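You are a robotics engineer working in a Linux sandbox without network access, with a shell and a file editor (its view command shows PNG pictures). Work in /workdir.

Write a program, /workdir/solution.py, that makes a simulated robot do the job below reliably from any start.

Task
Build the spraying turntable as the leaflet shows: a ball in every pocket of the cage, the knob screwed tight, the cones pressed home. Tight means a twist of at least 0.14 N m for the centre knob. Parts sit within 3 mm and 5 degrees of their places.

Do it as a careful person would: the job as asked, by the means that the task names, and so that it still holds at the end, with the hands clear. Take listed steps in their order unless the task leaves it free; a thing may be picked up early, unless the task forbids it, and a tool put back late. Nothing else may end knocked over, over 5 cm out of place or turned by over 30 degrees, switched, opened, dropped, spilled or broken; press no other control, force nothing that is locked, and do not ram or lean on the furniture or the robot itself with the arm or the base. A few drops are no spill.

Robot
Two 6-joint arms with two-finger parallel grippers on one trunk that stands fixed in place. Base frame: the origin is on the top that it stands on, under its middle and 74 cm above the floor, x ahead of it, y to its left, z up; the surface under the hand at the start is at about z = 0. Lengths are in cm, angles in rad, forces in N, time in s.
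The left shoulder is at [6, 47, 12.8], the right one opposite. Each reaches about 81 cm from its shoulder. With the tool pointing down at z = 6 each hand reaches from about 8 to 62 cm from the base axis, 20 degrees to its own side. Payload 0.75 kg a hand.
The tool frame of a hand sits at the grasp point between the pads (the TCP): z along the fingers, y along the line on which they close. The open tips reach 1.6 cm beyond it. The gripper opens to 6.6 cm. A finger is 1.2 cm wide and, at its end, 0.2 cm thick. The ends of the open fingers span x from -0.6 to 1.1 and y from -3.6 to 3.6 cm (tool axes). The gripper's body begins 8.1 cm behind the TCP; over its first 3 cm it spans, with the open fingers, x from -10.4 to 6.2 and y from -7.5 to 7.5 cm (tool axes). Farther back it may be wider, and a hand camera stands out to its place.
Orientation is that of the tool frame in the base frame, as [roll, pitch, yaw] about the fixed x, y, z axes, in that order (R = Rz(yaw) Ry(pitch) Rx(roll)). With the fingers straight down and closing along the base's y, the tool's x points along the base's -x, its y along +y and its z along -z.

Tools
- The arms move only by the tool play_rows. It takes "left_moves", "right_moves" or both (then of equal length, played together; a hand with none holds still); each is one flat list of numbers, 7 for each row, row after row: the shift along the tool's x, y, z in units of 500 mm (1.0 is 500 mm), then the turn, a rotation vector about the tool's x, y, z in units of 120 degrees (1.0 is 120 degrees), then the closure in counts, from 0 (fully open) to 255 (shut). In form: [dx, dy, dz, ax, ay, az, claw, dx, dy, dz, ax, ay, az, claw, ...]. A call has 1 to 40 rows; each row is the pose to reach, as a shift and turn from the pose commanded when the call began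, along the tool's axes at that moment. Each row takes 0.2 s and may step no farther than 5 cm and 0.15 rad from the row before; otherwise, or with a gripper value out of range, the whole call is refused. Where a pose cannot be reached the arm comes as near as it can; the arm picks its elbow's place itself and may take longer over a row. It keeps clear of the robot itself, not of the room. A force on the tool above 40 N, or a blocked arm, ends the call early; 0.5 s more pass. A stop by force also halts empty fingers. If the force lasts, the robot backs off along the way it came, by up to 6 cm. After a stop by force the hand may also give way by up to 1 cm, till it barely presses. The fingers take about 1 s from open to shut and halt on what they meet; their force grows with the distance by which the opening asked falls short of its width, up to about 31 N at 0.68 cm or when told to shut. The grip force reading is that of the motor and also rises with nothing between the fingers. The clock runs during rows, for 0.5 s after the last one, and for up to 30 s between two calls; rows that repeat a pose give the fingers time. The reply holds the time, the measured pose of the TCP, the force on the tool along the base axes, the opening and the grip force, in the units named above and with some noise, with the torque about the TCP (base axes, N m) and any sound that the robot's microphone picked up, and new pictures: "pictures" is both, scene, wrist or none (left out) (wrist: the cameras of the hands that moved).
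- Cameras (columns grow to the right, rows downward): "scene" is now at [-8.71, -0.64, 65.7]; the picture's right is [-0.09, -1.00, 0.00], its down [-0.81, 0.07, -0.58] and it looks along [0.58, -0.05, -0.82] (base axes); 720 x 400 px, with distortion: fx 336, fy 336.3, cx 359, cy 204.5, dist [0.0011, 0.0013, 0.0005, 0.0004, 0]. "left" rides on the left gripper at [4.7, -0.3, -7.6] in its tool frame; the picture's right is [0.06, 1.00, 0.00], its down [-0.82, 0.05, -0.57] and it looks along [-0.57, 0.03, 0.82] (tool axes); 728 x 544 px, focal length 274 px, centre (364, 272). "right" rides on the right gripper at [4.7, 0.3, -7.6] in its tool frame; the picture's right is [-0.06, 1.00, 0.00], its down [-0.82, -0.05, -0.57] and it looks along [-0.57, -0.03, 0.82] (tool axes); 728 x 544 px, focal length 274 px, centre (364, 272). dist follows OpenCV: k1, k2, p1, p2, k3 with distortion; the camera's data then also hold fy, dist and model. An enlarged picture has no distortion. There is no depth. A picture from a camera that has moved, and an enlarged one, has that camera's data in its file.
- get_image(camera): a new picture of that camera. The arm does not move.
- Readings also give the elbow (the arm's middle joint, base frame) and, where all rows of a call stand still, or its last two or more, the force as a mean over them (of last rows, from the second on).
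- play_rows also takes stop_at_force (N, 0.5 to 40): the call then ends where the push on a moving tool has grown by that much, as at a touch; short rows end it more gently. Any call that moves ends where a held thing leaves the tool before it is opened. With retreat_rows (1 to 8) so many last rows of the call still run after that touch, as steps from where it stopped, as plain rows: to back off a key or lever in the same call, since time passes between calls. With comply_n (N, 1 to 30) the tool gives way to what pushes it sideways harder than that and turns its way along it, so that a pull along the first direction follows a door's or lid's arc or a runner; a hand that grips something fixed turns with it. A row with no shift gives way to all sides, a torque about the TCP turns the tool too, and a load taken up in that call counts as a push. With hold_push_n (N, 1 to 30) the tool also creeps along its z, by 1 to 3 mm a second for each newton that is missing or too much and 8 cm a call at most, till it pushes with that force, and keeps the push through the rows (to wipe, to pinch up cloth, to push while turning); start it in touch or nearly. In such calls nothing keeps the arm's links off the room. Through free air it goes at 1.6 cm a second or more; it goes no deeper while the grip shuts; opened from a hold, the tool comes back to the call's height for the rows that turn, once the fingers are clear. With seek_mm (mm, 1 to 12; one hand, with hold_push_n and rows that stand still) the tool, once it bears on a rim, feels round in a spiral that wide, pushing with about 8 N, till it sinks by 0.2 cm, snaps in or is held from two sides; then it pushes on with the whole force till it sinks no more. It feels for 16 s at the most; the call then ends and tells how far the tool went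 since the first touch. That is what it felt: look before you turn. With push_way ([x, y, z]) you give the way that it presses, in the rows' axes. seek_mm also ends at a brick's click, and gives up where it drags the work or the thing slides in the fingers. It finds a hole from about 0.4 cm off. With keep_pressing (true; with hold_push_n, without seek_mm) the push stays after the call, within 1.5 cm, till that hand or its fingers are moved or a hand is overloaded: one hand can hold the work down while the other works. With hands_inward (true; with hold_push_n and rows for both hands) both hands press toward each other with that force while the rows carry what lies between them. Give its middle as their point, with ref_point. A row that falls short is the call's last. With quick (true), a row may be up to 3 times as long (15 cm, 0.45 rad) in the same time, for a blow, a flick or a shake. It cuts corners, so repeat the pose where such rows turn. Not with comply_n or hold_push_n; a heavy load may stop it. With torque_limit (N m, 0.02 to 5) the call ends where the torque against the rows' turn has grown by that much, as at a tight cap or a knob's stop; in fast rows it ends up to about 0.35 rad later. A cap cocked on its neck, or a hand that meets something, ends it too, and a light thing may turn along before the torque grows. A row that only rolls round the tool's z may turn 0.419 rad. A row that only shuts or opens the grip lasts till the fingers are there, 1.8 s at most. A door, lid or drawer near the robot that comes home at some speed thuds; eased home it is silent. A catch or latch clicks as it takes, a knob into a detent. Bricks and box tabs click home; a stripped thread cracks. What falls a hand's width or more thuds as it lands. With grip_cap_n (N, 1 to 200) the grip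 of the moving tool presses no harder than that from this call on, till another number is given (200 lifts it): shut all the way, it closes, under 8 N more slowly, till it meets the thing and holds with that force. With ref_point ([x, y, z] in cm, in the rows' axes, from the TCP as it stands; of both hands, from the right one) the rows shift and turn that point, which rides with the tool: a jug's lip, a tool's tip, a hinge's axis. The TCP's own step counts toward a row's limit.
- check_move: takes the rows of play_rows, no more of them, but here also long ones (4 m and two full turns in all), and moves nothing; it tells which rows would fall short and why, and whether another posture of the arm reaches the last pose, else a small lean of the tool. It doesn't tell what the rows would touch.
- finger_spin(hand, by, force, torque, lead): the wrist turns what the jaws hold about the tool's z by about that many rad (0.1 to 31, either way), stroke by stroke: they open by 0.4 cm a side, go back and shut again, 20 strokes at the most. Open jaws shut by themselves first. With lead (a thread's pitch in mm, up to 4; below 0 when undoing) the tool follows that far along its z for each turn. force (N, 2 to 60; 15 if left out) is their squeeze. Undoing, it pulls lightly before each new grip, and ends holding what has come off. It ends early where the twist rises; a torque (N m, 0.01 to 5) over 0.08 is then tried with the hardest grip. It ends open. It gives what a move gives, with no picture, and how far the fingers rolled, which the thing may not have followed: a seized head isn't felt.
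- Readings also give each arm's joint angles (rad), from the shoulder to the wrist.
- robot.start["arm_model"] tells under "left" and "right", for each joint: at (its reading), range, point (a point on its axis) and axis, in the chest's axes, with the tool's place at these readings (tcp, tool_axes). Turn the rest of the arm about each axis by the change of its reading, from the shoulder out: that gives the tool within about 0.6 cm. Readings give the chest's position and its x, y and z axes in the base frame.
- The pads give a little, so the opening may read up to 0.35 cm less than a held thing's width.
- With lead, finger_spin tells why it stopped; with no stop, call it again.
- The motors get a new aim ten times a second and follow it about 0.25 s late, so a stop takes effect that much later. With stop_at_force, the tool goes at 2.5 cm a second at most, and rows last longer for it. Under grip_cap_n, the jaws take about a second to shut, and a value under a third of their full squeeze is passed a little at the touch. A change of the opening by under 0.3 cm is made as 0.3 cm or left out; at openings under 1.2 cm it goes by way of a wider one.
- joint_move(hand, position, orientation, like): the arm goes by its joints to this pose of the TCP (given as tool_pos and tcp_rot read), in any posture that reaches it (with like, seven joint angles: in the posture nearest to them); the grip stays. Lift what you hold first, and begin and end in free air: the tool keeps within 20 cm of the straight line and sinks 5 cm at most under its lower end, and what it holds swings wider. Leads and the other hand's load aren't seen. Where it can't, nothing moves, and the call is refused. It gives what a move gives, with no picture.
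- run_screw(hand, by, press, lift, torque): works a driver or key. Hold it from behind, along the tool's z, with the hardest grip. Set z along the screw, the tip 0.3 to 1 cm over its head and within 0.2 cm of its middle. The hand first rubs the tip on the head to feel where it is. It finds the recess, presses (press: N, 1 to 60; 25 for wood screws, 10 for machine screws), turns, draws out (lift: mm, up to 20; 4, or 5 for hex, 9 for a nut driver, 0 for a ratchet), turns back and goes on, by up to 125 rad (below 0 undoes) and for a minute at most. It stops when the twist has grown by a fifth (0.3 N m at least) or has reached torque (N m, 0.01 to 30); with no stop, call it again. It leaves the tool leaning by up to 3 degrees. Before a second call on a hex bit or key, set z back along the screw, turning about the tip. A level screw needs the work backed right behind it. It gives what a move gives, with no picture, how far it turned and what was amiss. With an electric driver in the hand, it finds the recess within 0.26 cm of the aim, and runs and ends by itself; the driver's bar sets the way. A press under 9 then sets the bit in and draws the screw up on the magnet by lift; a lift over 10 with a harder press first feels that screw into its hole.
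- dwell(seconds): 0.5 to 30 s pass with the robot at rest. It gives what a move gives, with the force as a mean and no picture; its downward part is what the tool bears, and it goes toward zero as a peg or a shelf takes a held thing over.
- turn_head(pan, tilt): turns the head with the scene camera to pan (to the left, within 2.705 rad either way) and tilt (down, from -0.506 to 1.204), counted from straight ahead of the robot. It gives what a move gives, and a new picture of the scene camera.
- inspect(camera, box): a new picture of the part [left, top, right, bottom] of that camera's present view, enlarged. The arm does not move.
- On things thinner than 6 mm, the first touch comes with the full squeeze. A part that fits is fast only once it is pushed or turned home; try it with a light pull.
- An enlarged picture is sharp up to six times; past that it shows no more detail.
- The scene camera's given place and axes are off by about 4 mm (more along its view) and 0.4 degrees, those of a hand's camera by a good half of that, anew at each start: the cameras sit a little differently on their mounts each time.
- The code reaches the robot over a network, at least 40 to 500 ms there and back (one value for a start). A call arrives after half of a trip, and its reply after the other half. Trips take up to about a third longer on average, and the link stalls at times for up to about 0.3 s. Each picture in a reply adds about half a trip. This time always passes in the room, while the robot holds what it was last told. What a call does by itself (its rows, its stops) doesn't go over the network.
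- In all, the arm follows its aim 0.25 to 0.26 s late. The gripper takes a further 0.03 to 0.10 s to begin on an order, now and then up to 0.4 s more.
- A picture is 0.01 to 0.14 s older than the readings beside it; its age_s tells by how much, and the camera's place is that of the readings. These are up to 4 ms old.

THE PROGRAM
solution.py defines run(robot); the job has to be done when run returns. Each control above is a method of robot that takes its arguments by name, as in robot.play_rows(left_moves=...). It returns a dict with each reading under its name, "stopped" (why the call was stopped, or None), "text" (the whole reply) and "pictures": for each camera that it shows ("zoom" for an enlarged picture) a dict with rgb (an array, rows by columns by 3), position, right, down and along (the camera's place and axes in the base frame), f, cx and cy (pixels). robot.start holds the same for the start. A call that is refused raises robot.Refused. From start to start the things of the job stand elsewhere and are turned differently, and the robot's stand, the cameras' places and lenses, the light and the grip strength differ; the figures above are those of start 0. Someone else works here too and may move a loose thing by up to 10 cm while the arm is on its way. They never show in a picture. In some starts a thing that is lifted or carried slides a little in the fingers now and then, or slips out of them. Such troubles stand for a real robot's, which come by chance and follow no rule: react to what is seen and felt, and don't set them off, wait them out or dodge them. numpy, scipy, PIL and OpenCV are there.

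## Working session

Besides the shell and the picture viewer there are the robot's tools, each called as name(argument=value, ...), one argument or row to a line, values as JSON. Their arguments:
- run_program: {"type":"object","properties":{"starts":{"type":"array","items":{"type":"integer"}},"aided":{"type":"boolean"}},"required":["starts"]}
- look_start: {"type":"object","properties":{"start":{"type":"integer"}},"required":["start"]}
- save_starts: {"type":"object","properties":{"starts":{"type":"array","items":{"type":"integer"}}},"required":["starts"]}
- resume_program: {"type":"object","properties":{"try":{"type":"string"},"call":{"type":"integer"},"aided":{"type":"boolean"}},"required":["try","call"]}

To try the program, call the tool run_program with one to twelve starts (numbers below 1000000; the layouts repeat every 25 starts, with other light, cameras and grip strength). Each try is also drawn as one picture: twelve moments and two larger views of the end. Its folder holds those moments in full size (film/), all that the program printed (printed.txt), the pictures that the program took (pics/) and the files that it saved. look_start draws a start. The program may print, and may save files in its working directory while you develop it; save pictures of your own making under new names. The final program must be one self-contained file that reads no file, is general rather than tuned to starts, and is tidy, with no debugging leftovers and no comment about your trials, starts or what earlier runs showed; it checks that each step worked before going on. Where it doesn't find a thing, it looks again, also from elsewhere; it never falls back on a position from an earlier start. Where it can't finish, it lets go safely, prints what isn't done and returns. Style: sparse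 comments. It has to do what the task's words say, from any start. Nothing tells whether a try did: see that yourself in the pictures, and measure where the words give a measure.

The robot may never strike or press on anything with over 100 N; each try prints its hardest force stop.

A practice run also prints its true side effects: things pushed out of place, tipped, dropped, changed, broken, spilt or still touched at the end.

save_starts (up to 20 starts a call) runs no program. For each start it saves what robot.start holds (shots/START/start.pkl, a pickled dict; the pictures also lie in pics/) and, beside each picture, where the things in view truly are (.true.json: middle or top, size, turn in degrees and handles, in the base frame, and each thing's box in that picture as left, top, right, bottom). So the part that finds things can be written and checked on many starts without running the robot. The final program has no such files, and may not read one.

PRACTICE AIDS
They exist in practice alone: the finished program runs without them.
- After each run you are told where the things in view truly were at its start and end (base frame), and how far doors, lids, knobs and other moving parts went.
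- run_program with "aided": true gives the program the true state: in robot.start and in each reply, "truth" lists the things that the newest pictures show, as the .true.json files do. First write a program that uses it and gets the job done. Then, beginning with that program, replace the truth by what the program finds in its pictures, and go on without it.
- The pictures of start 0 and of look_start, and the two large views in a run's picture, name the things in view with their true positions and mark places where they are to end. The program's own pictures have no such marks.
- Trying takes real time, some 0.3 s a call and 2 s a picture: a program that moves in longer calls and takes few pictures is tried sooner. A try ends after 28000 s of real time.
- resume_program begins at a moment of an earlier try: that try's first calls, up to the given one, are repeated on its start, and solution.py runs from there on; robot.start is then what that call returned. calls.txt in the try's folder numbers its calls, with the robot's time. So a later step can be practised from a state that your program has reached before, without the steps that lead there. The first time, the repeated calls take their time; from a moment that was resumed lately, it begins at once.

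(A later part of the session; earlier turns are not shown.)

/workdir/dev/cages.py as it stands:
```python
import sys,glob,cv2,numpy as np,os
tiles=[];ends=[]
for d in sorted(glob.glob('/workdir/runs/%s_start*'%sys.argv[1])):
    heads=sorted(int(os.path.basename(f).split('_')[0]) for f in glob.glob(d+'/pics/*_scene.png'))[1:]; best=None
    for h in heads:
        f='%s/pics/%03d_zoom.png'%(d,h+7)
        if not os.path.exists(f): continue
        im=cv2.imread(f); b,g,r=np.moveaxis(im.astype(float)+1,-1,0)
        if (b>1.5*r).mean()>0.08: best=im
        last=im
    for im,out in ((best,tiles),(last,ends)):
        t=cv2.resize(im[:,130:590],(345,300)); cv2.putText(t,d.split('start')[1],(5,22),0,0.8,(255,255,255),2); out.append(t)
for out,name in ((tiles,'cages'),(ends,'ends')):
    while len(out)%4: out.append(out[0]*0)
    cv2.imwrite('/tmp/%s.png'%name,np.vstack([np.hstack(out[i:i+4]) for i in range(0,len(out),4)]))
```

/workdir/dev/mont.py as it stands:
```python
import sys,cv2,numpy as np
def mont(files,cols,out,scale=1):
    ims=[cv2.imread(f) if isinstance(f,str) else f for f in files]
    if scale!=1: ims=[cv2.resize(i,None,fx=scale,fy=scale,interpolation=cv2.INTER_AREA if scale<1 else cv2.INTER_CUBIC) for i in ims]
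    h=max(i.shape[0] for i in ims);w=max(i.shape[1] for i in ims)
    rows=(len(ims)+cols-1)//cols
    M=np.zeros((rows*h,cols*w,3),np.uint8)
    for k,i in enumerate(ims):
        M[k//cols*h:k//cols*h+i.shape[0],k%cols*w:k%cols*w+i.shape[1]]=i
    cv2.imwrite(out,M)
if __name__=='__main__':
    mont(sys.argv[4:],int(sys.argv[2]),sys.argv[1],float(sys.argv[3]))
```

View /tmp/cages.png

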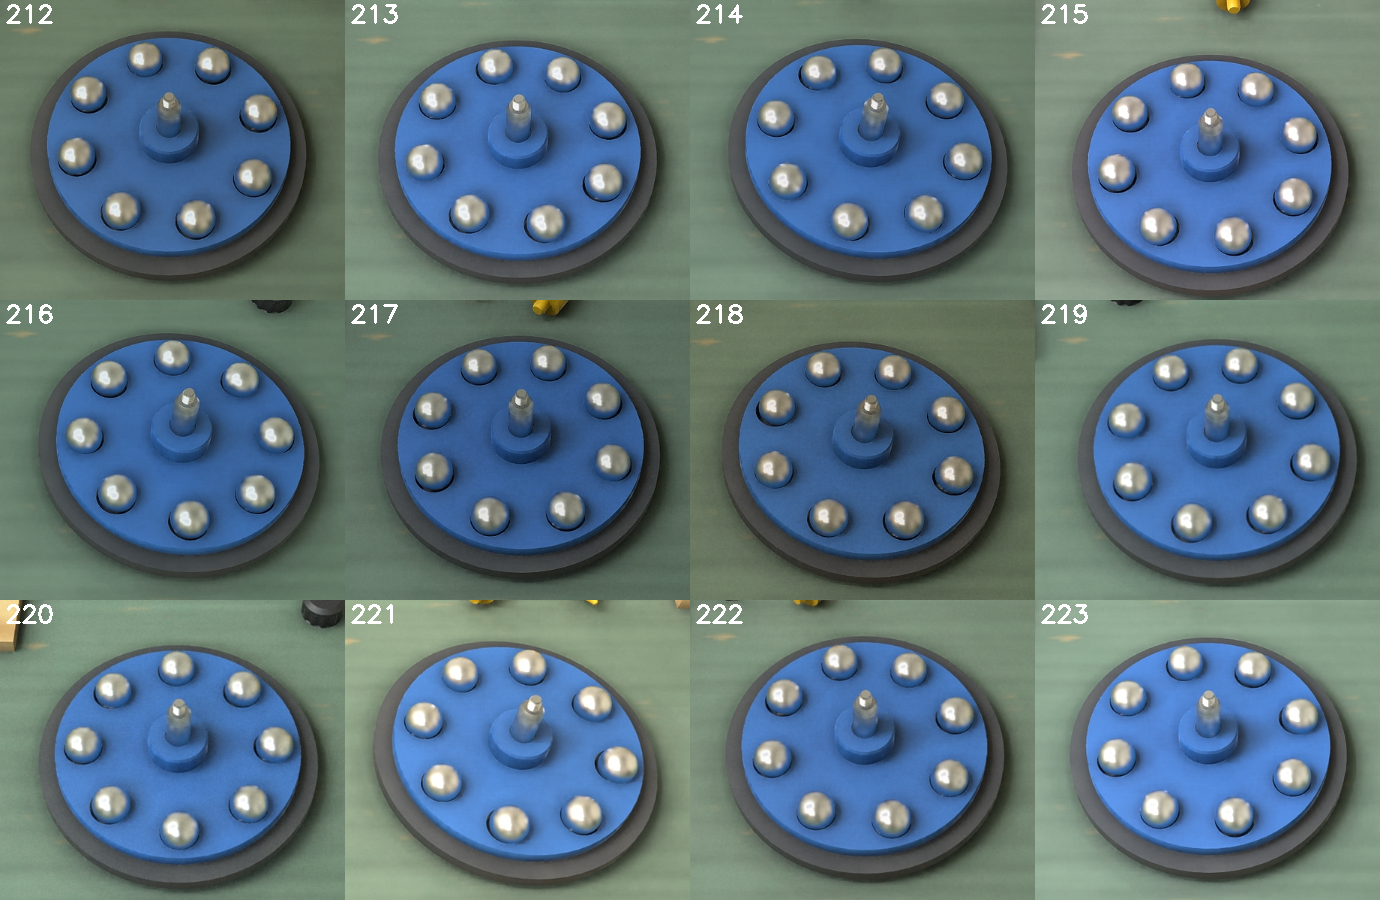

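View /tmp/ends.png

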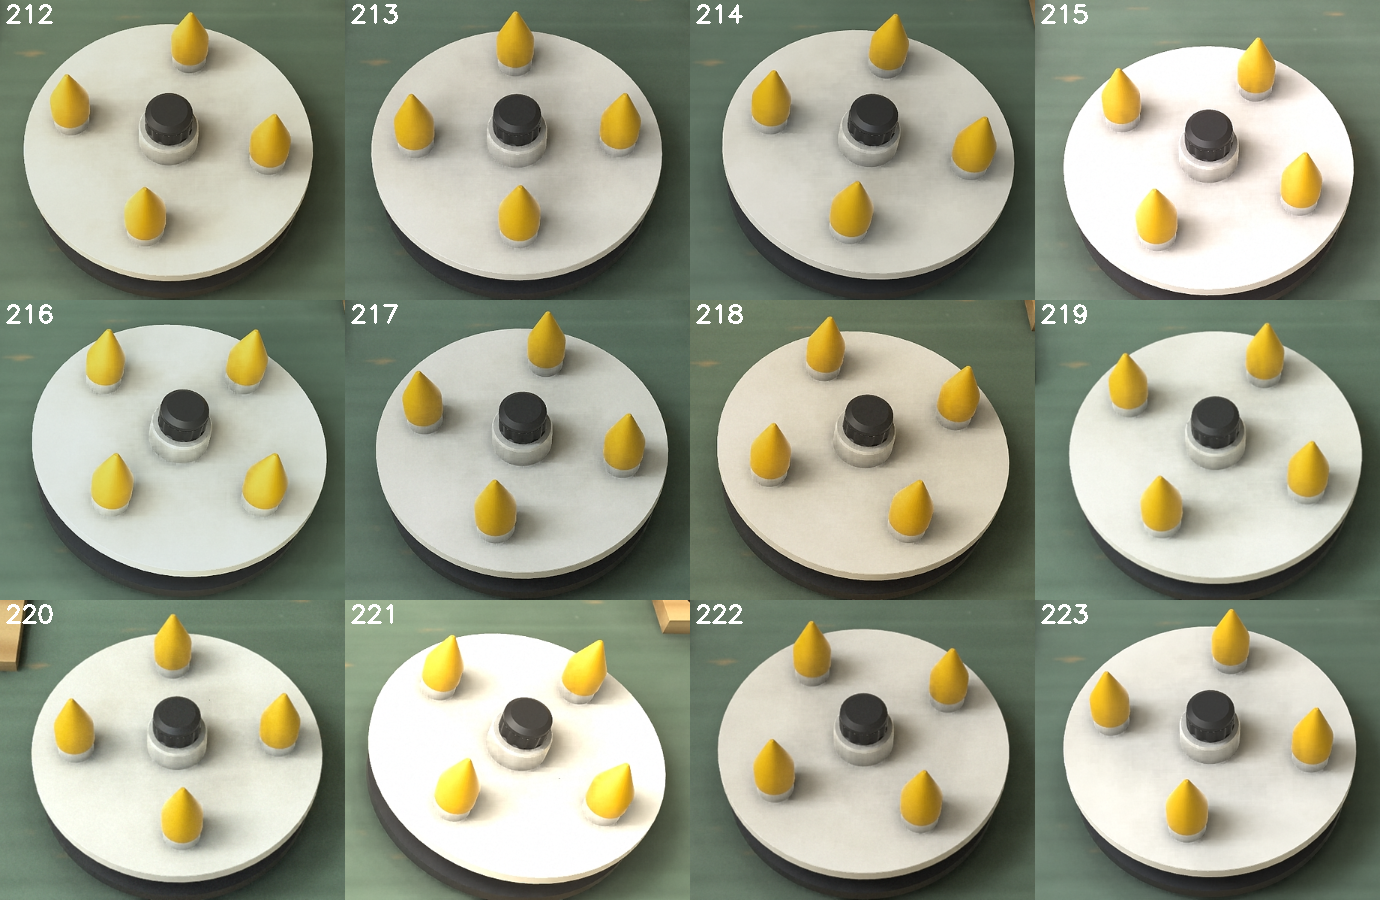

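```bash
cd /workdir && sed -n '478,530p' runs/045_start221/calls.txt | awk '{printf "%s:%s ",$1,substr($4,1,6)}'; echo; ls runs/045_start221/pics | grep png | awk -F_ '$1>=505 && $1<=585' | tr '\n' ' '
```

```text
478:get_im 479:play_r 480:play_r 481:play_r 482:play_r 483:play_r 484:play_r 485:play_r 486:play_r 487:inspec 488:get_im 489:play_r 490:play_r 491:play_r 492:play_r 493:play_r 494:play_r 495:play_r 496:play_r 497:play_r 498:play_r 499:inspec 500:play_r 501:play_r 502:play_r 503:play_r 504:play_r 505:play_r 506:play_r 507:turn_h 508:inspec 509:inspec 510:inspec 511:inspec 512:inspec 513:inspec 514:inspec 515:turn_h 516:inspec 517:inspec 518:inspec 519:inspec 520:inspec 521:inspec 522:play_r 523:get_im 524:play_r 525:play_r 526:play_r 527:play_r 528:play_r 529:play_r 530:play_r 
511_zoom.png 525_right.png 534_zoom.png 535_right.png 546_zoom.png 555_scene.png 556_zoom.png 557_zoom.png 558_zoom.png 559_zoom.png 560_zoom.png 561_zoom.png 562_zoom.png 563_scene.png 564_zoom.png 565_zoom.png 566_zoom.png 567_zoom.png 568_zoom.png 569_zoom.png 571_right.png 582_right.png 
```

```bash
cd /workdir && p=runs/045_start221/pics; python3 dev/mont.py /tmp/m.png 3 0.7 $p/534_zoom.png $p/535_right.png $p/546_zoom.png $p/562_zoom.png $p/571_right.png $p/555_scene.png && echo ok
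```

```text
ok
```

View /tmp/m.png

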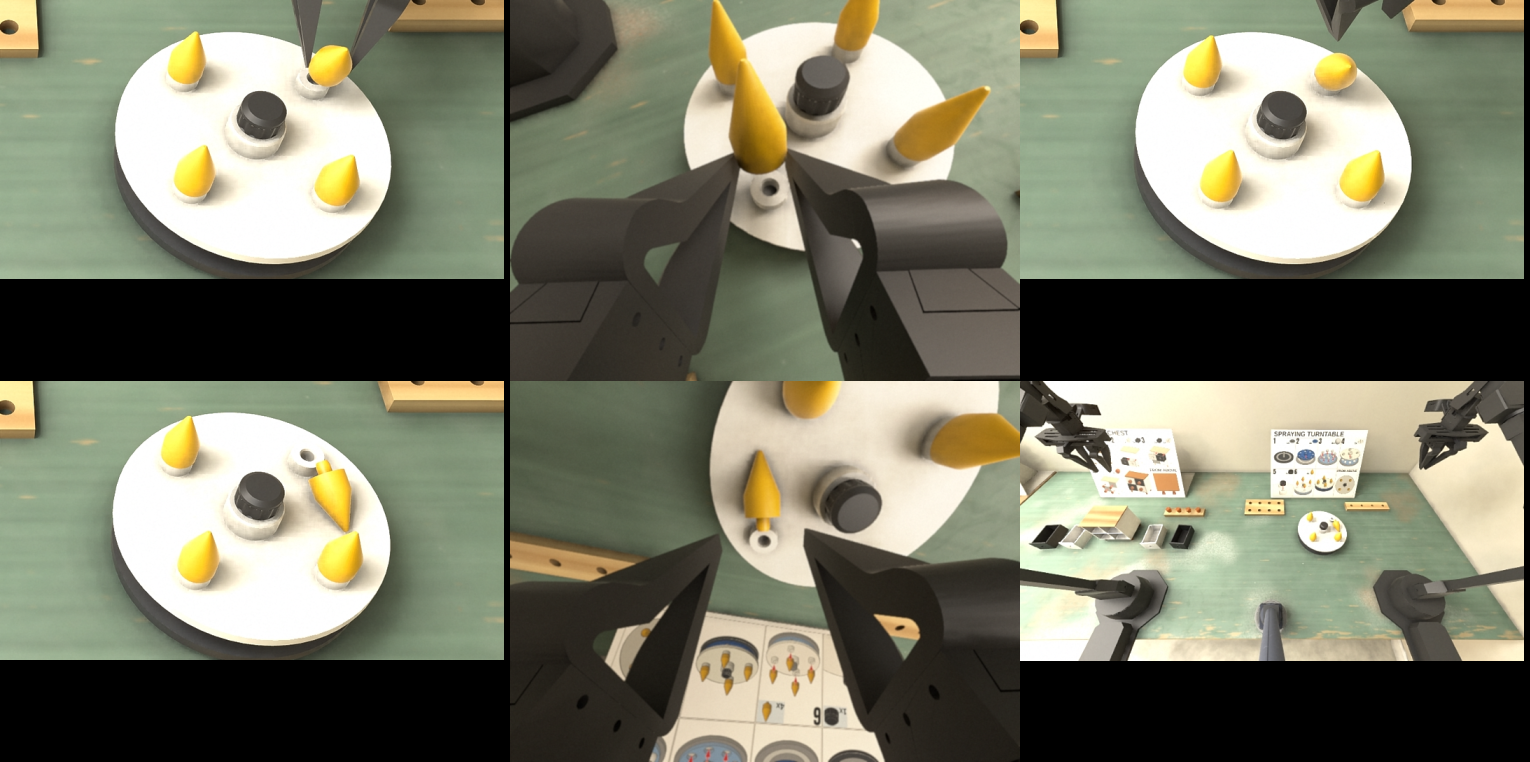

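run_program(
  starts=[224,225,226,227,228,229,230,231,232,233,234,235],
)

```text
start 224: the program ran to its end; ended at 805 s after 538 calls; force stops 0; side effects: none; picture: runs/046_start224/film.png
truly, at the start (base frame, cm): ball cage middle [21.8, 25.4, 1.2], turned 13.0 degrees; turntable platter middle [25.3, -35.1, 1.4], turned -95.0 degrees; steel ball middle [48.6, 4.7, 1.3], turned -163.0 degrees; steel ball middle [56.3, 25.4, 1.3], turned 6.0 degrees; steel ball middle [46.4, 28.0, 2.5], turned -113.0 degrees; steel ball middle [62.8, 27.4, 1.3], turned 34.0 degrees; steel ball middle [51.1, 21.0, 2.5], turned -52.0 degrees; steel ball middle [30.5, 39.9, 1.3], turned 79.0 degrees; steel ball middle [49.0, 14.2, 2.5], turned -132.0 degrees; steel ball middle [61.7, 34.4, 1.3], turned -153.0 degrees; centre knob middle [49.6, -2.0, 0.9], turned 4.0 degrees; paint cone middle [48.1, -11.0, 1.3], turned 30.0 degrees; paint cone middle [41.9, -24.2, 3.3], turned -73.0 degrees; paint cone middle [17.4, -6.7, 1.3], turned 9.0 degrees; turntable base middle [32.0, -1.0, 3.8], turned -90.0 degrees; ball board middle [47.5, 23.0, 0.6], turned -90.0 degrees
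truly, at the end (base frame, cm): ball cage middle [32.0, -0.9, 2.6], turned 77.0 degrees; turntable platter middle [32.0, -1.0, 5.3], turned 2.0 degrees; steel ball middle [38.3, -2.4, 2.7], turned 170.0 degrees; steel ball middle [26.5, -4.3, 2.7], turned -54.0 degrees; steel ball middle [35.5, -6.4, 2.7], turned 36.0 degrees; steel ball middle [30.5, -7.3, 2.7], turned -108.0 degrees; centre knob middle [32.0, -1.0, 7.6], turned -149.0 degrees; paint cone middle [37.0, -5.7, 7.6], turned -74.0 degrees; paint cone middle [27.4, -6.0, 7.6], turned -70.0 degrees; paint cone middle [27.1, 3.7, 7.6], turned -173.0 degrees; paint cone middle [36.7, 3.9, 7.6], turned 14.0 degrees; copper knob middle [44.0, 53.3, 2.2], turned 90.0 degrees; copper knob middle [44.0, 57.8, 2.2], turned 90.0 degrees; black mini drawer middle [30.1, 56.6, 2.2], turned -95.0 degrees; copper knob middle [44.0, 62.3, 2.2], turned 90.0 degrees; knob block middle [44.0, 60.0, 0.8], turned -90.0 degrees
Setback: the cone is not where it was
The turntable is built.

start 225: the program ran to its end; ended at 733 s after 499 calls; force stops 0; side effects: none; picture: runs/046_start225/film.png
truly, at the start (base frame, cm): ball cage middle [22.1, 23.1, 1.2], turned 130.0 degrees; turntable platter middle [25.8, -29.8, 1.4], turned 83.0 degrees; steel ball middle [40.2, 4.9, 1.3], turned 44.0 degrees; steel ball middle [41.1, 21.3, 2.5], turned 71.0 degrees; steel ball middle [44.5, -4.5, 1.3], turned -66.0 degrees; steel ball middle [45.7, 5.4, 1.3], turned 63.0 degrees; steel ball middle [50.6, 25.4, 1.3], turned -48.0 degrees; steel ball middle [39.0, 33.7, 1.3], turned -18.0 degrees; steel ball middle [45.3, -10.1, 1.3], turned 172.0 degrees; steel ball middle [39.2, 15.8, 2.5],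 turned 8.0 degrees; centre knob middle [40.9, -15.4, 0.9], turned -12.0 degrees; paint cone middle [54.1, -30.3, 1.3], turned -144.0 degrees; paint cone middle [29.6, -45.7, 1.3], turned 162.0 degrees; paint cone middle [40.5, -9.7, 1.3], turned -180.0 degrees; paint cone middle [54.5, -39.4, 1.1], turned 110.0 degrees; ball board middle [42.5, 18.0, 0.6], turned -90.0 degrees
truly, at the end (base frame, cm): ball cage middle [27.0, -6.0, 2.6], turned -165.0 degrees; turntable platter middle [27.0, -6.0, 5.3], turned 62.0 degrees; steel ball middle [21.5, -2.8, 2.7], turned 68.0 degrees; steel ball middle [32.7, -9.2, 2.7], turned -96.0 degrees; steel ball middle [33.2, -4.4, 2.7], turned -49.0 degrees; steel ball middle [20.8, -7.6, 2.7], turned -19.0 degrees; steel ball middle [28.7, -12.3, 2.7], turned 158.0 degrees; centre knob middle [27.0, -6.0, 7.6], turned 175.0 degrees; paint cone middle [25.0, 0.5, 7.6], turned 0.0 degrees; paint cone middle [29.0, -12.5, 7.6], turned -25.0 degrees; paint cone middle [20.5, -8.0, 7.6], turned -130.0 degrees; paint cone middle [33.5, -4.0, 7.6], turned -15.0 degrees; copper knob middle [39.0, 48.3, 2.2], turned 90.0 degrees; copper knob middle [39.0, 52.8, 2.2], turned 90.0 degrees; copper knob middle [39.0, 57.3, 2.2], turned 90.0 degrees; knob block middle [39.0, 55.0, 0.8], turned -90.0 degrees
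The turntable is built.

start 226: the program ran to its end; ended at 765 s after 513 calls; force stops 0; side effects: none; picture: runs/046_start226/film.png
truly, at the start (base frame, cm): ball cage middle [15.9, 12.2, 1.2], turned 82.0 degrees; turntable platter middle [27.9, -47.5, 1.4], turned 64.0 degrees; steel ball middle [49.2, 3.9, 2.5], turned -21.0 degrees; steel ball middle [50.8, 14.1, 2.5], turned -16.0 degrees; steel ball middle [48.7, -12.2, 1.3], turned 82.0 degrees; steel ball middle [59.5, 21.7, 1.3], turned 3.0 degrees; steel ball middle [35.1, 9.1, 1.3], turned -1.0 degrees; steel ball middle [33.5, 21.6, 1.3], turned -166.0 degrees; steel ball middle [31.9, 3.6, 1.3], turned -33.0 degrees; steel ball middle [31.8, 16.9, 1.3], turned 115.0 degrees; centre knob middle [62.4, -37.3, 0.9], turned -119.0 degrees; paint cone middle [44.5, 0.4, 1.3], turned 1.0 degrees; paint cone middle [50.6, -3.2, 1.3], turned 99.0 degrees; paint cone middle [45.4, -21.9, 1.3], turned 71.0 degrees; paint cone middle [49.2, -52.6, 1.1], turned 55.0 degrees; turntable base middle [32.0, -11.0, 3.8], turned -90.0 degrees
truly, at the end (base frame, cm): ball cage middle [32.0, -11.0, 2.6], turned 90.0 degrees; turntable platter middle [32.0, -11.0, 5.3], turned 75.0 degrees; centre knob middle [32.0, -11.0, 7.6], turned 127.0 degrees; paint cone middle [26.1, -14.3, 7.6], turned -109.0 degrees; paint cone middle [28.6, -5.0, 7.6], turned 94.0 degrees; paint cone middle [37.9, -7.7, 7.6], turned -62.0 degrees; paint cone middle [35.3, -16.9, 7.6], turned -30.0 degrees; copper knob middle [44.0, 47.8, 2.2], turned 90.0 degrees; copper knob middle [44.0, 52.3, 2.2], turned 90.0 degrees; black mini drawer middle [30.2, 46.6, 2.2], turned -95.0 degrees; copper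 knob middle [44.0, 43.3, 2.2], turned 90.0 degrees; copper knob middle [44.0, 56.8, 2.2], turned 90.0 degrees; white mini drawer middle [30.2, 58.2, 2.2], turned -88.0 degrees; knob block middle [44.0, 50.0, 0.8], turned -90.0 degrees; chest frame middle [33.7, 74.0, 5.8], turned -90.0 degrees; cone block middle [48.0, -36.0, 0.8], turned -90.0 degrees
Setback: the ball is not where it was
The turntable is built.

start 227: the program ran to its end; ended at 852 s after 515 calls; force stops 0; side effects: none; picture: runs/046_start227/film.png
truly, at the start (base frame, cm): ball cage middle [26.1, 16.8, 1.2], turned -95.0 degrees; turntable platter middle [27.9, -47.2, 1.4], turned 122.0 degrees; steel ball middle [51.1, 30.9, 1.3], turned -31.0 degrees; steel ball middle [45.1, -1.1, 1.3], turned 66.0 degrees; steel ball middle [39.8, 2.5, 1.3], turned -106.0 degrees; steel ball middle [38.5, 25.8, 1.3], turned 171.0 degrees; steel ball middle [51.1, -0.8, 1.3], turned 3.0 degrees; steel ball middle [46.9, 6.9, 2.5], turned -50.0 degrees; steel ball middle [55.3, 21.2, 1.3], turned 131.0 degrees; steel ball middle [47.5, -14.7, 1.3], turned -74.0 degrees; centre knob middle [29.2, -27.4, 0.9], turned -76.0 degrees; paint cone middle [47.1, -24.1, 3.3], turned -88.0 degrees; paint cone middle [15.9, -20.5, 1.3], turned 161.0 degrees; paint cone middle [62.0, -45.1, 1.3], turned -30.0 degrees; paint cone middle [49.1, -7.1, 1.3], turned 162.0 degrees; turntable base middle [32.0, -11.0, 3.8], turned -90.0 degrees
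truly, at the end (base frame, cm): turntable platter middle [32.0, -11.0, 5.3], turned 132.0 degrees; steel ball middle [33.3, -17.1, 2.7], turned 80.0 degrees; centre knob middle [32.0, -11.0, 7.6], turned 128.0 degrees; paint cone middle [38.8, -11.3, 7.6], turned -76.0 degrees; paint cone middle [31.7, -17.8, 7.6], turned -33.0 degrees; paint cone middle [32.3, -4.2, 7.6], turned 15.0 degrees; paint cone middle [25.2, -10.7, 7.6], turned -144.0 degrees; copper knob middle [44.0, 52.3, 2.2], turned 90.0 degrees; copper knob middle [44.0, 47.8, 2.2], turned 90.0 degrees; black mini drawer middle [30.2, 46.6, 2.2], turned -95.0 degrees; copper knob middle [44.0, 56.8, 2.2], turned 90.0 degrees; copper knob middle [44.0, 43.3, 2.2], turned 90.0 degrees; white mini drawer middle [30.2, 58.2, 2.2], turned -88.0 degrees; knob block middle [44.0, 50.0, 0.8], turned -90.0 degrees; chest frame middle [33.7, 74.0, 5.8], turned -90.0 degrees; cone block middle [47.2, -31.7, 0.8], turned -88.0 degrees
The turntable is built.

start 228: the program ran to its end; ended at 904 s after 506 calls; force stops 0; side effects: none; picture: runs/046_start228/film.png
truly, at the start (base frame, cm): ball cage middle [27.5, 22.7, 1.2], turned 68.0 degrees; turntable platter middle [22.9, -30.2, 1.4], turned -95.0 degrees; steel ball middle [47.1, 28.1, 2.2], turned 157.0 degrees; steel ball middle [53.9, 25.1, 1.3], turned -22.0 degrees; steel ball middle [33.1, 37.5, 1.3], turned 42.0 degrees; steel ball middle [45.4, 13.4, 2.5], turned -149.0 degrees; steel ball middle [43.4, 37.8, 1.3], turned -36.0 degrees; steel ball middle [50.9, 37.7, 1.3], turned 59.0 degrees; steel ball middle [63.0, 30.2, 1.3], turned 140.0 degrees; steel ball middle [49.1, 2.8, 1.3], turned 34.0 degrees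; centre knob middle [46.1, -12.3, 0.9], turned -90.0 degrees; paint cone middle [41.6, -23.5, 1.3], turned -120.0 degrees; paint cone middle [40.0, -31.5, 1.3], turned -145.0 degrees; paint cone middle [55.3, -26.2, 1.3], turned 72.0 degrees; paint cone middle [65.1, -32.2, 1.1], turned -91.0 degrees; turntable base middle [32.0, -1.0, 3.8], turned -90.0 degrees
truly, at the end (base frame, cm): ball cage middle [32.0, -1.0, 2.6], turned 0.0 degrees; turntable platter middle [32.0, -1.0, 5.3], turned -147.0 degrees; steel ball middle [32.0, 5.3, 2.7], turned 158.0 degrees; steel ball middle [27.5, -5.6, 2.7], turned 73.0 degrees; steel ball middle [36.5, 3.5, 2.7], turned -147.0 degrees; steel ball middle [25.6, -1.0, 2.7], turned -65.0 degrees; steel ball middle [38.4, -1.0, 2.7], turned 60.0 degrees; steel ball middle [32.1, -7.5, 2.7], turned 7.0 degrees; steel ball middle [36.6, -5.6, 2.7], turned 70.0 degrees; centre knob middle [32.0, -1.0, 7.6], turned 64.0 degrees; paint cone middle [30.6, -7.7, 7.6], turned 2.0 degrees; paint cone middle [25.4, 0.4, 7.6], turned -148.0 degrees; paint cone middle [33.5, 5.6, 7.6], turned -2.0 degrees; paint cone middle [38.7, -2.5, 7.6], turned -59.0 degrees; copper knob middle [44.0, 53.3, 2.2], turned 90.0 degrees; copper knob middle [44.0, 57.8, 2.2], turned 90.0 degrees
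The turntable is built.

start 229: the program ran to its end; ended at 997 s after 568 calls; force stops 0; side effects: none; picture: runs/046_start229/film.png
truly, at the start (base frame, cm): ball cage middle [18.0, 12.3, 1.2], turned -175.0 degrees; turntable platter middle [27.1, -49.4, 1.4], turned -11.0 degrees; steel ball middle [48.4, 20.4, 1.3], turned -73.0 degrees; steel ball middle [33.0, 8.8, 1.3], turned 2.0 degrees; steel ball middle [44.2, 26.6, 1.3], turned -4.0 degrees; steel ball middle [22.7, 0.4, 1.3], turned -91.0 degrees; steel ball middle [44.9, -12.6, 1.3], turned 173.0 degrees; steel ball middle [39.3, 5.4, 2.2], turned 28.0 degrees; steel ball middle [30.3, 24.7, 1.3], turned 90.0 degrees; steel ball middle [50.1, 12.9, 1.3], turned 87.0 degrees; centre knob middle [40.4, -6.8, 0.9], turned 66.0 degrees; paint cone middle [44.0, -26.9, 1.3], turned -177.0 degrees; paint cone middle [41.3, -19.3, 1.3], turned 87.0 degrees; paint cone middle [51.6, -41.4, 1.3], turned -24.0 degrees; paint cone middle [19.9, -29.8, 1.1], turned 32.0 degrees; ball board middle [41.5, 7.8, 0.6], turned -88.0 degrees
truly, at the end (base frame, cm): turntable platter middle [27.0, -16.0, 5.3], turned 34.0 degrees; steel ball middle [25.6, -22.3, 2.7], turned -12.0 degrees; centre knob middle [27.0, -16.0, 7.6], turned -106.0 degrees; paint cone middle [25.7, -22.6, 7.6], turned -28.0 degrees; paint cone middle [20.4, -14.6, 7.6], turned -163.0 degrees; paint cone middle [28.4, -9.3, 7.6], turned -26.0 degrees; paint cone middle [33.7, -17.3, 7.6], turned -16.0 degrees; copper knob middle [39.0, 51.8, 2.2], turned 90.0 degrees; copper knob middle [39.0, 47.3, 2.2], turned 90.0 degrees; copper knob middle [39.0, 42.8, 2.2], turned 90.0 degrees; chest frame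 middle [28.6, 69.0, 5.8], turned -90.0 degrees; knob block middle [39.0, 45.0, 0.8], turned -90.0 degrees; copper knob middle [39.0, 38.3, 2.2], turned 90.0 degrees; white mini drawer middle [25.2, 53.2, 2.2], turned -88.0 degrees; black mini drawer middle [25.1, 41.6, 2.2], turned -95.0 degrees; cone block middle [43.0, -41.0, 0.8], turned -90.0 degrees
Setback: the right arm stopped in row 4 (right hand): the held thing left the tool; the commanded pose is now the measured one
The turntable is built.

start 230: the program ran to its end; ended at 833 s after 510 calls; force stops 0; side effects: none; picture: runs/046_start230/film.png
truly, at the start (base frame, cm): ball cage middle [25.0, 30.0, 1.2], turned -56.0 degrees; turntable platter middle [25.7, -25.8, 1.4], turned 78.0 degrees; steel ball middle [49.8, 16.1, 2.2], turned 158.0 degrees; steel ball middle [48.6, 24.5, 2.5], turned -87.0 degrees; steel ball middle [58.1, 30.6, 1.3], turned 138.0 degrees; steel ball middle [55.6, 25.8, 1.3], turned 79.0 degrees; steel ball middle [42.0, -14.4, 1.3], turned 161.0 degrees; steel ball middle [40.3, 40.7, 1.3], turned -76.0 degrees; steel ball middle [44.8, 6.0, 1.3], turned -161.0 degrees; steel ball middle [49.7, 8.4, 1.3], turned 41.0 degrees; centre knob middle [47.7, -10.0, 0.9], turned 76.0 degrees; paint cone middle [45.6, -2.8, 1.3], turned -51.0 degrees; paint cone middle [41.7, -30.5, 1.3], turned -16.0 degrees; paint cone middle [54.4, -31.2, 1.3], turned 107.0 degrees; paint cone middle [58.2, -40.7, 1.1], turned -130.0 degrees; ball board middle [47.5, 23.0, 0.6], turned -90.0 degrees
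truly, at the end (base frame, cm): ball cage middle [32.0, -1.0, 2.6], turned 1.0 degrees; turntable platter middle [32.0, -1.0, 5.3], turned 31.0 degrees; steel ball middle [25.7, -1.2, 2.7], turned 130.0 degrees; steel ball middle [31.9, 5.4, 2.7], turned -98.0 degrees; steel ball middle [36.4, 3.5, 2.7], turned 142.0 degrees; steel ball middle [27.7, -5.6, 2.7], turned 36.0 degrees; steel ball middle [36.7, -5.5, 2.7], turned 179.0 degrees; steel ball middle [38.5, -0.9, 2.7], turned -160.0 degrees; steel ball middle [32.2, -7.4, 2.7], turned -3.0 degrees; centre knob middle [32.0, -1.0, 7.6], turned -122.0 degrees; paint cone middle [30.4, -7.6, 7.6], turned -149.0 degrees; paint cone middle [25.4, 0.6, 7.6], turned 152.0 degrees; paint cone middle [38.6, -2.6, 7.6], turned -41.0 degrees; paint cone middle [33.7, 5.5, 7.6], turned -79.0 degrees; copper knob middle [44.0, 53.3, 2.2], turned 90.0 degrees; copper knob middle [44.0, 57.8, 2.2], turned 90.0 degrees
Setback: the right arm stopped in row 5 (right hand): the held thing left the tool; the commanded pose is now the measured one
The turntable is built.

start 231: the program ran to its end; ended at 910 s after 509 calls; force stops 0; side effects: none; picture: runs/046_start231/film.png
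truly, at the start (base frame, cm): ball cage middle [12.0, 24.4, 1.2], turned -140.0 degrees; turntable platter middle [32.3, -23.3, 1.4], turned 3.0 degrees; steel ball middle [56.4, 24.9, 1.3], turned 83.0 degrees; steel ball middle [39.8, 38.0, 1.3], turned 37.0 degrees; steel ball middle [46.4, 11.0, 1.3], turned 75.0 degrees; steel ball middle [44.7, 27.0, 2.5], turned 7.0 degrees; steel ball middle [48.5, 38.1, 1.3], turned -129.0 degrees; steel ball middle [30.4, 17.4, 1.3], turned -24.0 degrees; steel ball middle [36.6, 12.0, 1.3], turned -27.0 degrees; steel ball middle [46.4, -1.0, 1.3], turned -138.0 degrees; centre knob middle [48.6, -11.0, 0.9], turned -122.0 degrees; paint cone middle [60.8, -28.5, 1.3], turned 25.0 degrees; paint cone middle [49.8, 4.1, 1.3], turned 130.0 degrees; paint cone middle [45.8, -39.7, 1.3], turned 171.0 degrees; paint cone middle [53.4, -30.8, 1.1], turned 87.0 degrees; cone block middle [48.0, -26.0, 0.8], turned -90.0 degrees
truly, at the end (base frame, cm): ball cage middle [32.0, -1.0, 2.6], turned -45.0 degrees; turntable platter middle [32.0, -0.9, 5.3], turned -27.0 degrees; centre knob middle [32.0, -1.0, 7.6], turned 34.0 degrees; paint cone middle [25.5, -3.0, 7.6], turned -115.0 degrees; paint cone middle [29.9, 5.5, 7.6], turned -147.0 degrees; paint cone middle [34.1, -7.4, 7.6], turned -27.0 degrees; paint cone middle [38.5, 1.1, 7.6], turned -10.0 degrees; copper knob middle [44.0, 53.3, 2.2], turned 90.0 degrees; black mini drawer middle [30.2, 56.6, 2.2], turned -95.0 degrees; copper knob middle [44.0, 57.8, 2.2], turned 90.0 degrees; copper knob middle [44.0, 62.3, 2.2], turned 90.0 degrees; knob block middle [44.0, 60.0, 0.8], turned -90.0 degrees; copper knob middle [44.0, 66.8, 2.2], turned 90.0 degrees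; white mini drawer middle [30.2, 68.2, 2.2], turned -88.0 degrees; cone block middle [48.0, -26.0, 0.8], turned -90.0 degrees; ball board middle [45.8, 24.4, 0.6], turned -96.0 degrees
The turntable is built.

start 232: the program ran to its end; ended at 770 s after 535 calls; force stops 0; side effects: none; picture: runs/046_start232/film.png
truly, at the start (base frame, cm): ball cage middle [17.3, 22.1, 1.2], turned 106.0 degrees; turntable platter middle [30.4, -30.6, 1.4], turned -127.0 degrees; steel ball middle [45.2, 29.9, 2.2], turned 90.0 degrees; steel ball middle [33.0, 40.2, 1.3], turned -51.0 degrees; steel ball middle [35.9, 12.6, 1.3], turned 113.0 degrees; steel ball middle [47.6, 3.0, 1.3], turned -73.0 degrees; steel ball middle [60.5, 34.0, 1.3], turned -121.0 degrees; steel ball middle [37.5, 32.7, 1.3], turned -82.0 degrees; steel ball middle [55.6, 29.0, 1.3], turned -80.0 degrees; steel ball middle [47.6, 9.0, 1.3], turned -155.0 degrees; centre knob middle [48.9, -3.3, 0.9], turned -83.0 degrees; paint cone middle [47.8, -11.2, 1.3], turned -171.0 degrees; paint cone middle [49.7, -22.3, 3.3], turned -94.0 degrees; paint cone middle [53.9, -43.7, 1.3], turned 94.0 degrees; turntable base middle [32.0, -1.0, 3.8], turned -90.0 degrees; ball board middle [47.5, 23.0, 0.6], turned -90.0 degrees
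truly, at the end (base frame, cm): ball cage middle [32.0, -1.0, 2.6], turned -180.0 degrees; turntable platter middle [32.0, -1.0, 5.3], turned -166.0 degrees; steel ball middle [27.6, 3.6, 2.7], turned 74.0 degrees; steel ball middle [27.4, -5.5, 2.7], turned -37.0 degrees; steel ball middle [32.0, 5.3, 2.7], turned 111.0 degrees; steel ball middle [36.5, -5.5, 2.7], turned -58.0 degrees; steel ball middle [32.0, -7.5, 2.7], turned 135.0 degrees; steel ball middle [25.6, -1.0, 2.7], turned -82.0 degrees; centre knob middle [32.0, -1.0, 7.6], turned 123.0 degrees; paint cone middle [26.2, 2.5, 7.6], turned -134.0 degrees; paint cone middle [37.8, -4.5, 7.6], turned -94.0 degrees; paint cone middle [35.5, 4.8, 7.6], turned -90.0 degrees; paint cone middle [28.5, -6.8, 7.6], turned -1.0 degrees; copper knob middle [44.0, 53.3, 2.2], turned 90.0 degrees; copper knob middle [44.0, 57.8, 2.2], turned 90.0 degrees; black mini drawer middle [30.1, 56.6, 2.2], turned -95.0 degrees
The turntable is built.

start 233: the program ran to its end; ended at 829 s after 507 calls; force stops 0; side effects: none; picture: runs/046_start233/film.png
truly, at the start (base frame, cm): ball cage middle [28.5, 23.4, 1.2], turned -91.0 degrees; turntable platter middle [27.1, -29.0, 1.4], turned 142.0 degrees; steel ball middle [57.3, 41.4, 1.3], turned -18.0 degrees; steel ball middle [30.4, 39.5, 1.3], turned -41.0 degrees; steel ball middle [44.9, 5.9, 1.3], turned -158.0 degrees; steel ball middle [35.3, 41.8, 1.3], turned -170.0 degrees; steel ball middle [40.1, 12.1, 1.3], turned 32.0 degrees; steel ball middle [41.3, 21.5, 1.3], turned -70.0 degrees; steel ball middle [43.8, 39.3, 1.3], turned 12.0 degrees; steel ball middle [57.7, 33.8, 1.3], turned -124.0 degrees; centre knob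 middle [44.7, -15.1, 0.9], turned -60.0 degrees; paint cone middle [46.1, -5.7, 1.3], turned -76.0 degrees; paint cone middle [46.8, -28.7, 3.3], turned -99.0 degrees; paint cone middle [46.0, -33.6, 3.3], turned -99.0 degrees; turntable base middle [32.0, -1.0, 3.8], turned -90.0 degrees; copper knob middle [44.0, 53.3, 2.2], turned 90.0 degrees
truly, at the end (base frame, cm): ball cage middle [32.0, -1.0, 2.6], turned -163.0 degrees; turntable platter middle [32.0, -1.0, 5.3], turned -130.0 degrees; steel ball middle [33.8, -7.0, 2.7], turned -22.0 degrees; steel ball middle [38.1, 0.9, 2.7], turned -154.0 degrees; steel ball middle [29.0, -6.6, 2.7], turned -137.0 degrees; steel ball middle [26.4, 2.1, 2.7], turned 33.0 degrees; steel ball middle [37.7, -4.0, 2.7], turned -6.0 degrees; steel ball middle [25.8, -2.9, 2.7], turned -44.0 degrees; steel ball middle [34.9, 4.6, 2.7], turned -115.0 degrees; centre knob middle [32.0, -1.0, 7.6], turned 150.0 degrees; paint cone middle [38.8, -0.4, 7.6], turned -86.0 degrees; paint cone middle [32.7, -7.8, 7.6], turned -93.0 degrees; paint cone middle [25.3, -1.6, 7.6], turned -78.0 degrees; paint cone middle [31.4, 5.7, 7.6], turned 170.0 degrees; copper knob middle [44.0, 53.3, 2.2], turned 90.0 degrees; copper knob middle [44.0, 57.8, 2.2], turned 90.0 degrees
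Setback: the cage is not where it was
The turntable is built.

start 234: the program ran to its end; ended at 838 s after 499 calls; force stops 0; side effects: none; picture: runs/046_start234/film.png
truly, at the start (base frame, cm): ball cage middle [26.2, 29.6, 1.2], turned -81.0 degrees; turntable platter middle [20.3, -28.3, 1.4], turned -177.0 degrees; steel ball middle [38.6, 17.6, 1.3], turned 179.0 degrees; steel ball middle [50.6, 25.1, 2.5], turned -53.0 degrees; steel ball middle [60.5, 27.7, 1.3], turned 155.0 degrees; steel ball middle [47.5, 8.6, 1.3], turned -115.0 degrees; steel ball middle [46.1, 2.1, 1.3], turned -126.0 degrees; steel ball middle [16.3, 10.2, 1.3], turned -165.0 degrees; steel ball middle [44.4, 36.5, 1.3], turned 144.0 degrees; steel ball middle [55.2, 33.0, 1.3], turned -117.0 degrees; centre knob middle [40.4, -14.4, 0.9], turned 107.0 degrees; paint cone middle [39.5, -29.9, 1.3], turned -118.0 degrees; paint cone middle [47.2, -9.2, 1.3], turned -36.0 degrees; paint cone middle [61.9, -37.2, 1.3], turned 110.0 degrees; turntable base middle [32.0, -1.0, 3.8], turned -90.0 degrees; ball board middle [47.5, 23.0, 0.6], turned -90.0 degrees
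truly, at the end (base frame, cm): ball cage middle [32.0, -1.0, 2.6], turned -30.0 degrees; turntable platter middle [32.0, -1.0, 5.3], turned 122.0 degrees; steel ball middle [25.8, -2.7, 2.7], turned -97.0 degrees; steel ball middle [28.8, -6.6, 2.7], turned -116.0 degrees; steel ball middle [30.3, 5.2, 2.7], turned -163.0 degrees; steel ball middle [33.6, -7.3, 2.7], turned 147.0 degrees; steel ball middle [35.1, 4.5, 2.7], turned -116.0 degrees; centre knob middle [32.0, -1.0, 7.6], turned -38.0 degrees; paint cone middle [30.5, -7.6, 7.6], turned 4.0 degrees; paint cone middle [33.5, 5.7, 7.6], turned 171.0 degrees; paint cone middle [38.6, -2.5, 7.6], turned -49.0 degrees; paint cone middle [25.4, 0.6, 7.6], turned 149.0 degrees; copper knob middle [44.0, 53.3, 2.2], turned 90.0 degrees; copper knob middle [44.0, 57.8, 2.2], turned 90.0 degrees; black mini drawer middle [30.2, 56.6, 2.2], turned -95.0 degrees; copper knob middle [44.0, 62.3, 2.2], turned 90.0 degrees
The turntable is built.

start 235: the program ran to its end; ended at 768 s after 530 calls; force stops 0; side effects: none; picture: runs/046_start235/film.png
truly, at the start (base frame, cm): ball cage middle [25.5, 25.8, 1.2], turned -6.0 degrees; turntable platter middle [19.7, -23.8, 1.4], turned -99.0 degrees; steel ball middle [58.9, 23.8, 1.3], turned -47.0 degrees; steel ball middle [54.3, 28.9, 1.3], turned -45.0 degrees; steel ball middle [49.4, 40.9, 1.3], turned 157.0 degrees; steel ball middle [64.1, 25.0, 1.3], turned 50.0 degrees; steel ball middle [41.3, 36.6, 1.3], turned -137.0 degrees; steel ball middle [46.7, 26.2, 2.5], turned 148.0 degrees; steel ball middle [43.8, 18.3, 2.5], turned 13.0 degrees; steel ball middle [48.3, 9.5, 1.3], turned -10.0 degrees; centre knob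 middle [46.8, 3.0, 0.9], turned -74.0 degrees; paint cone middle [36.1, -24.6, 1.3], turned -17.0 degrees; paint cone middle [46.6, -20.2, 3.3], turned -102.0 degrees; paint cone middle [37.0, -46.5, 1.3], turned 176.0 degrees; paint cone middle [55.6, -27.6, 1.3], turned -160.0 degrees; turntable base middle [32.0, -1.0, 3.8], turned -90.0 degrees
truly, at the end (base frame, cm): ball cage middle [32.0, -1.0, 2.6], turned -90.0 degrees; turntable platter middle [32.0, -1.0, 5.3], turned -160.0 degrees; steel ball middle [36.6, -5.5, 2.7], turned -45.0 degrees; steel ball middle [32.1, 5.3, 2.7], turned -46.0 degrees; steel ball middle [27.5, -5.6, 2.7], turned 112.0 degrees; steel ball middle [32.1, -7.3, 2.7], turned 18.0 degrees; steel ball middle [38.5, -0.9, 2.7], turned -106.0 degrees; steel ball middle [25.5, -1.0, 2.7], turned 147.0 degrees; steel ball middle [36.5, 3.7, 2.7], turned -19.0 degrees; centre knob middle [32.0, -1.0, 7.6], turned 115.0 degrees; paint cone middle [25.8, 1.8, 7.6], turned 161.0 degrees; paint cone middle [38.1, -3.9, 7.6], turned -97.0 degrees; paint cone middle [34.9, 5.1, 7.6], turned -129.0 degrees; paint cone middle [29.1, -7.2, 7.6], turned 140.0 degrees; copper knob middle [44.0, 53.3, 2.2], turned 90.0 degrees; black mini drawer middle [30.2, 56.6, 2.2], turned -95.0 degrees
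Setback: the cone is not where it was
The turntable is built.
```

```bash
cd /workdir && cmp solution.py /tmp/final_c.py && echo same && python3 dev/cages.py 046 && ls -la /tmp/cages.png /tmp/ends.png && wc -l solution.py
```

```text
same
-rw-r--r-- 1 agent agent 1690156 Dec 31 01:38 /tmp/cages.png
-rw-r--r-- 1 agent agent 1598791 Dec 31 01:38 /tmp/ends.png
1813 solution.py
```

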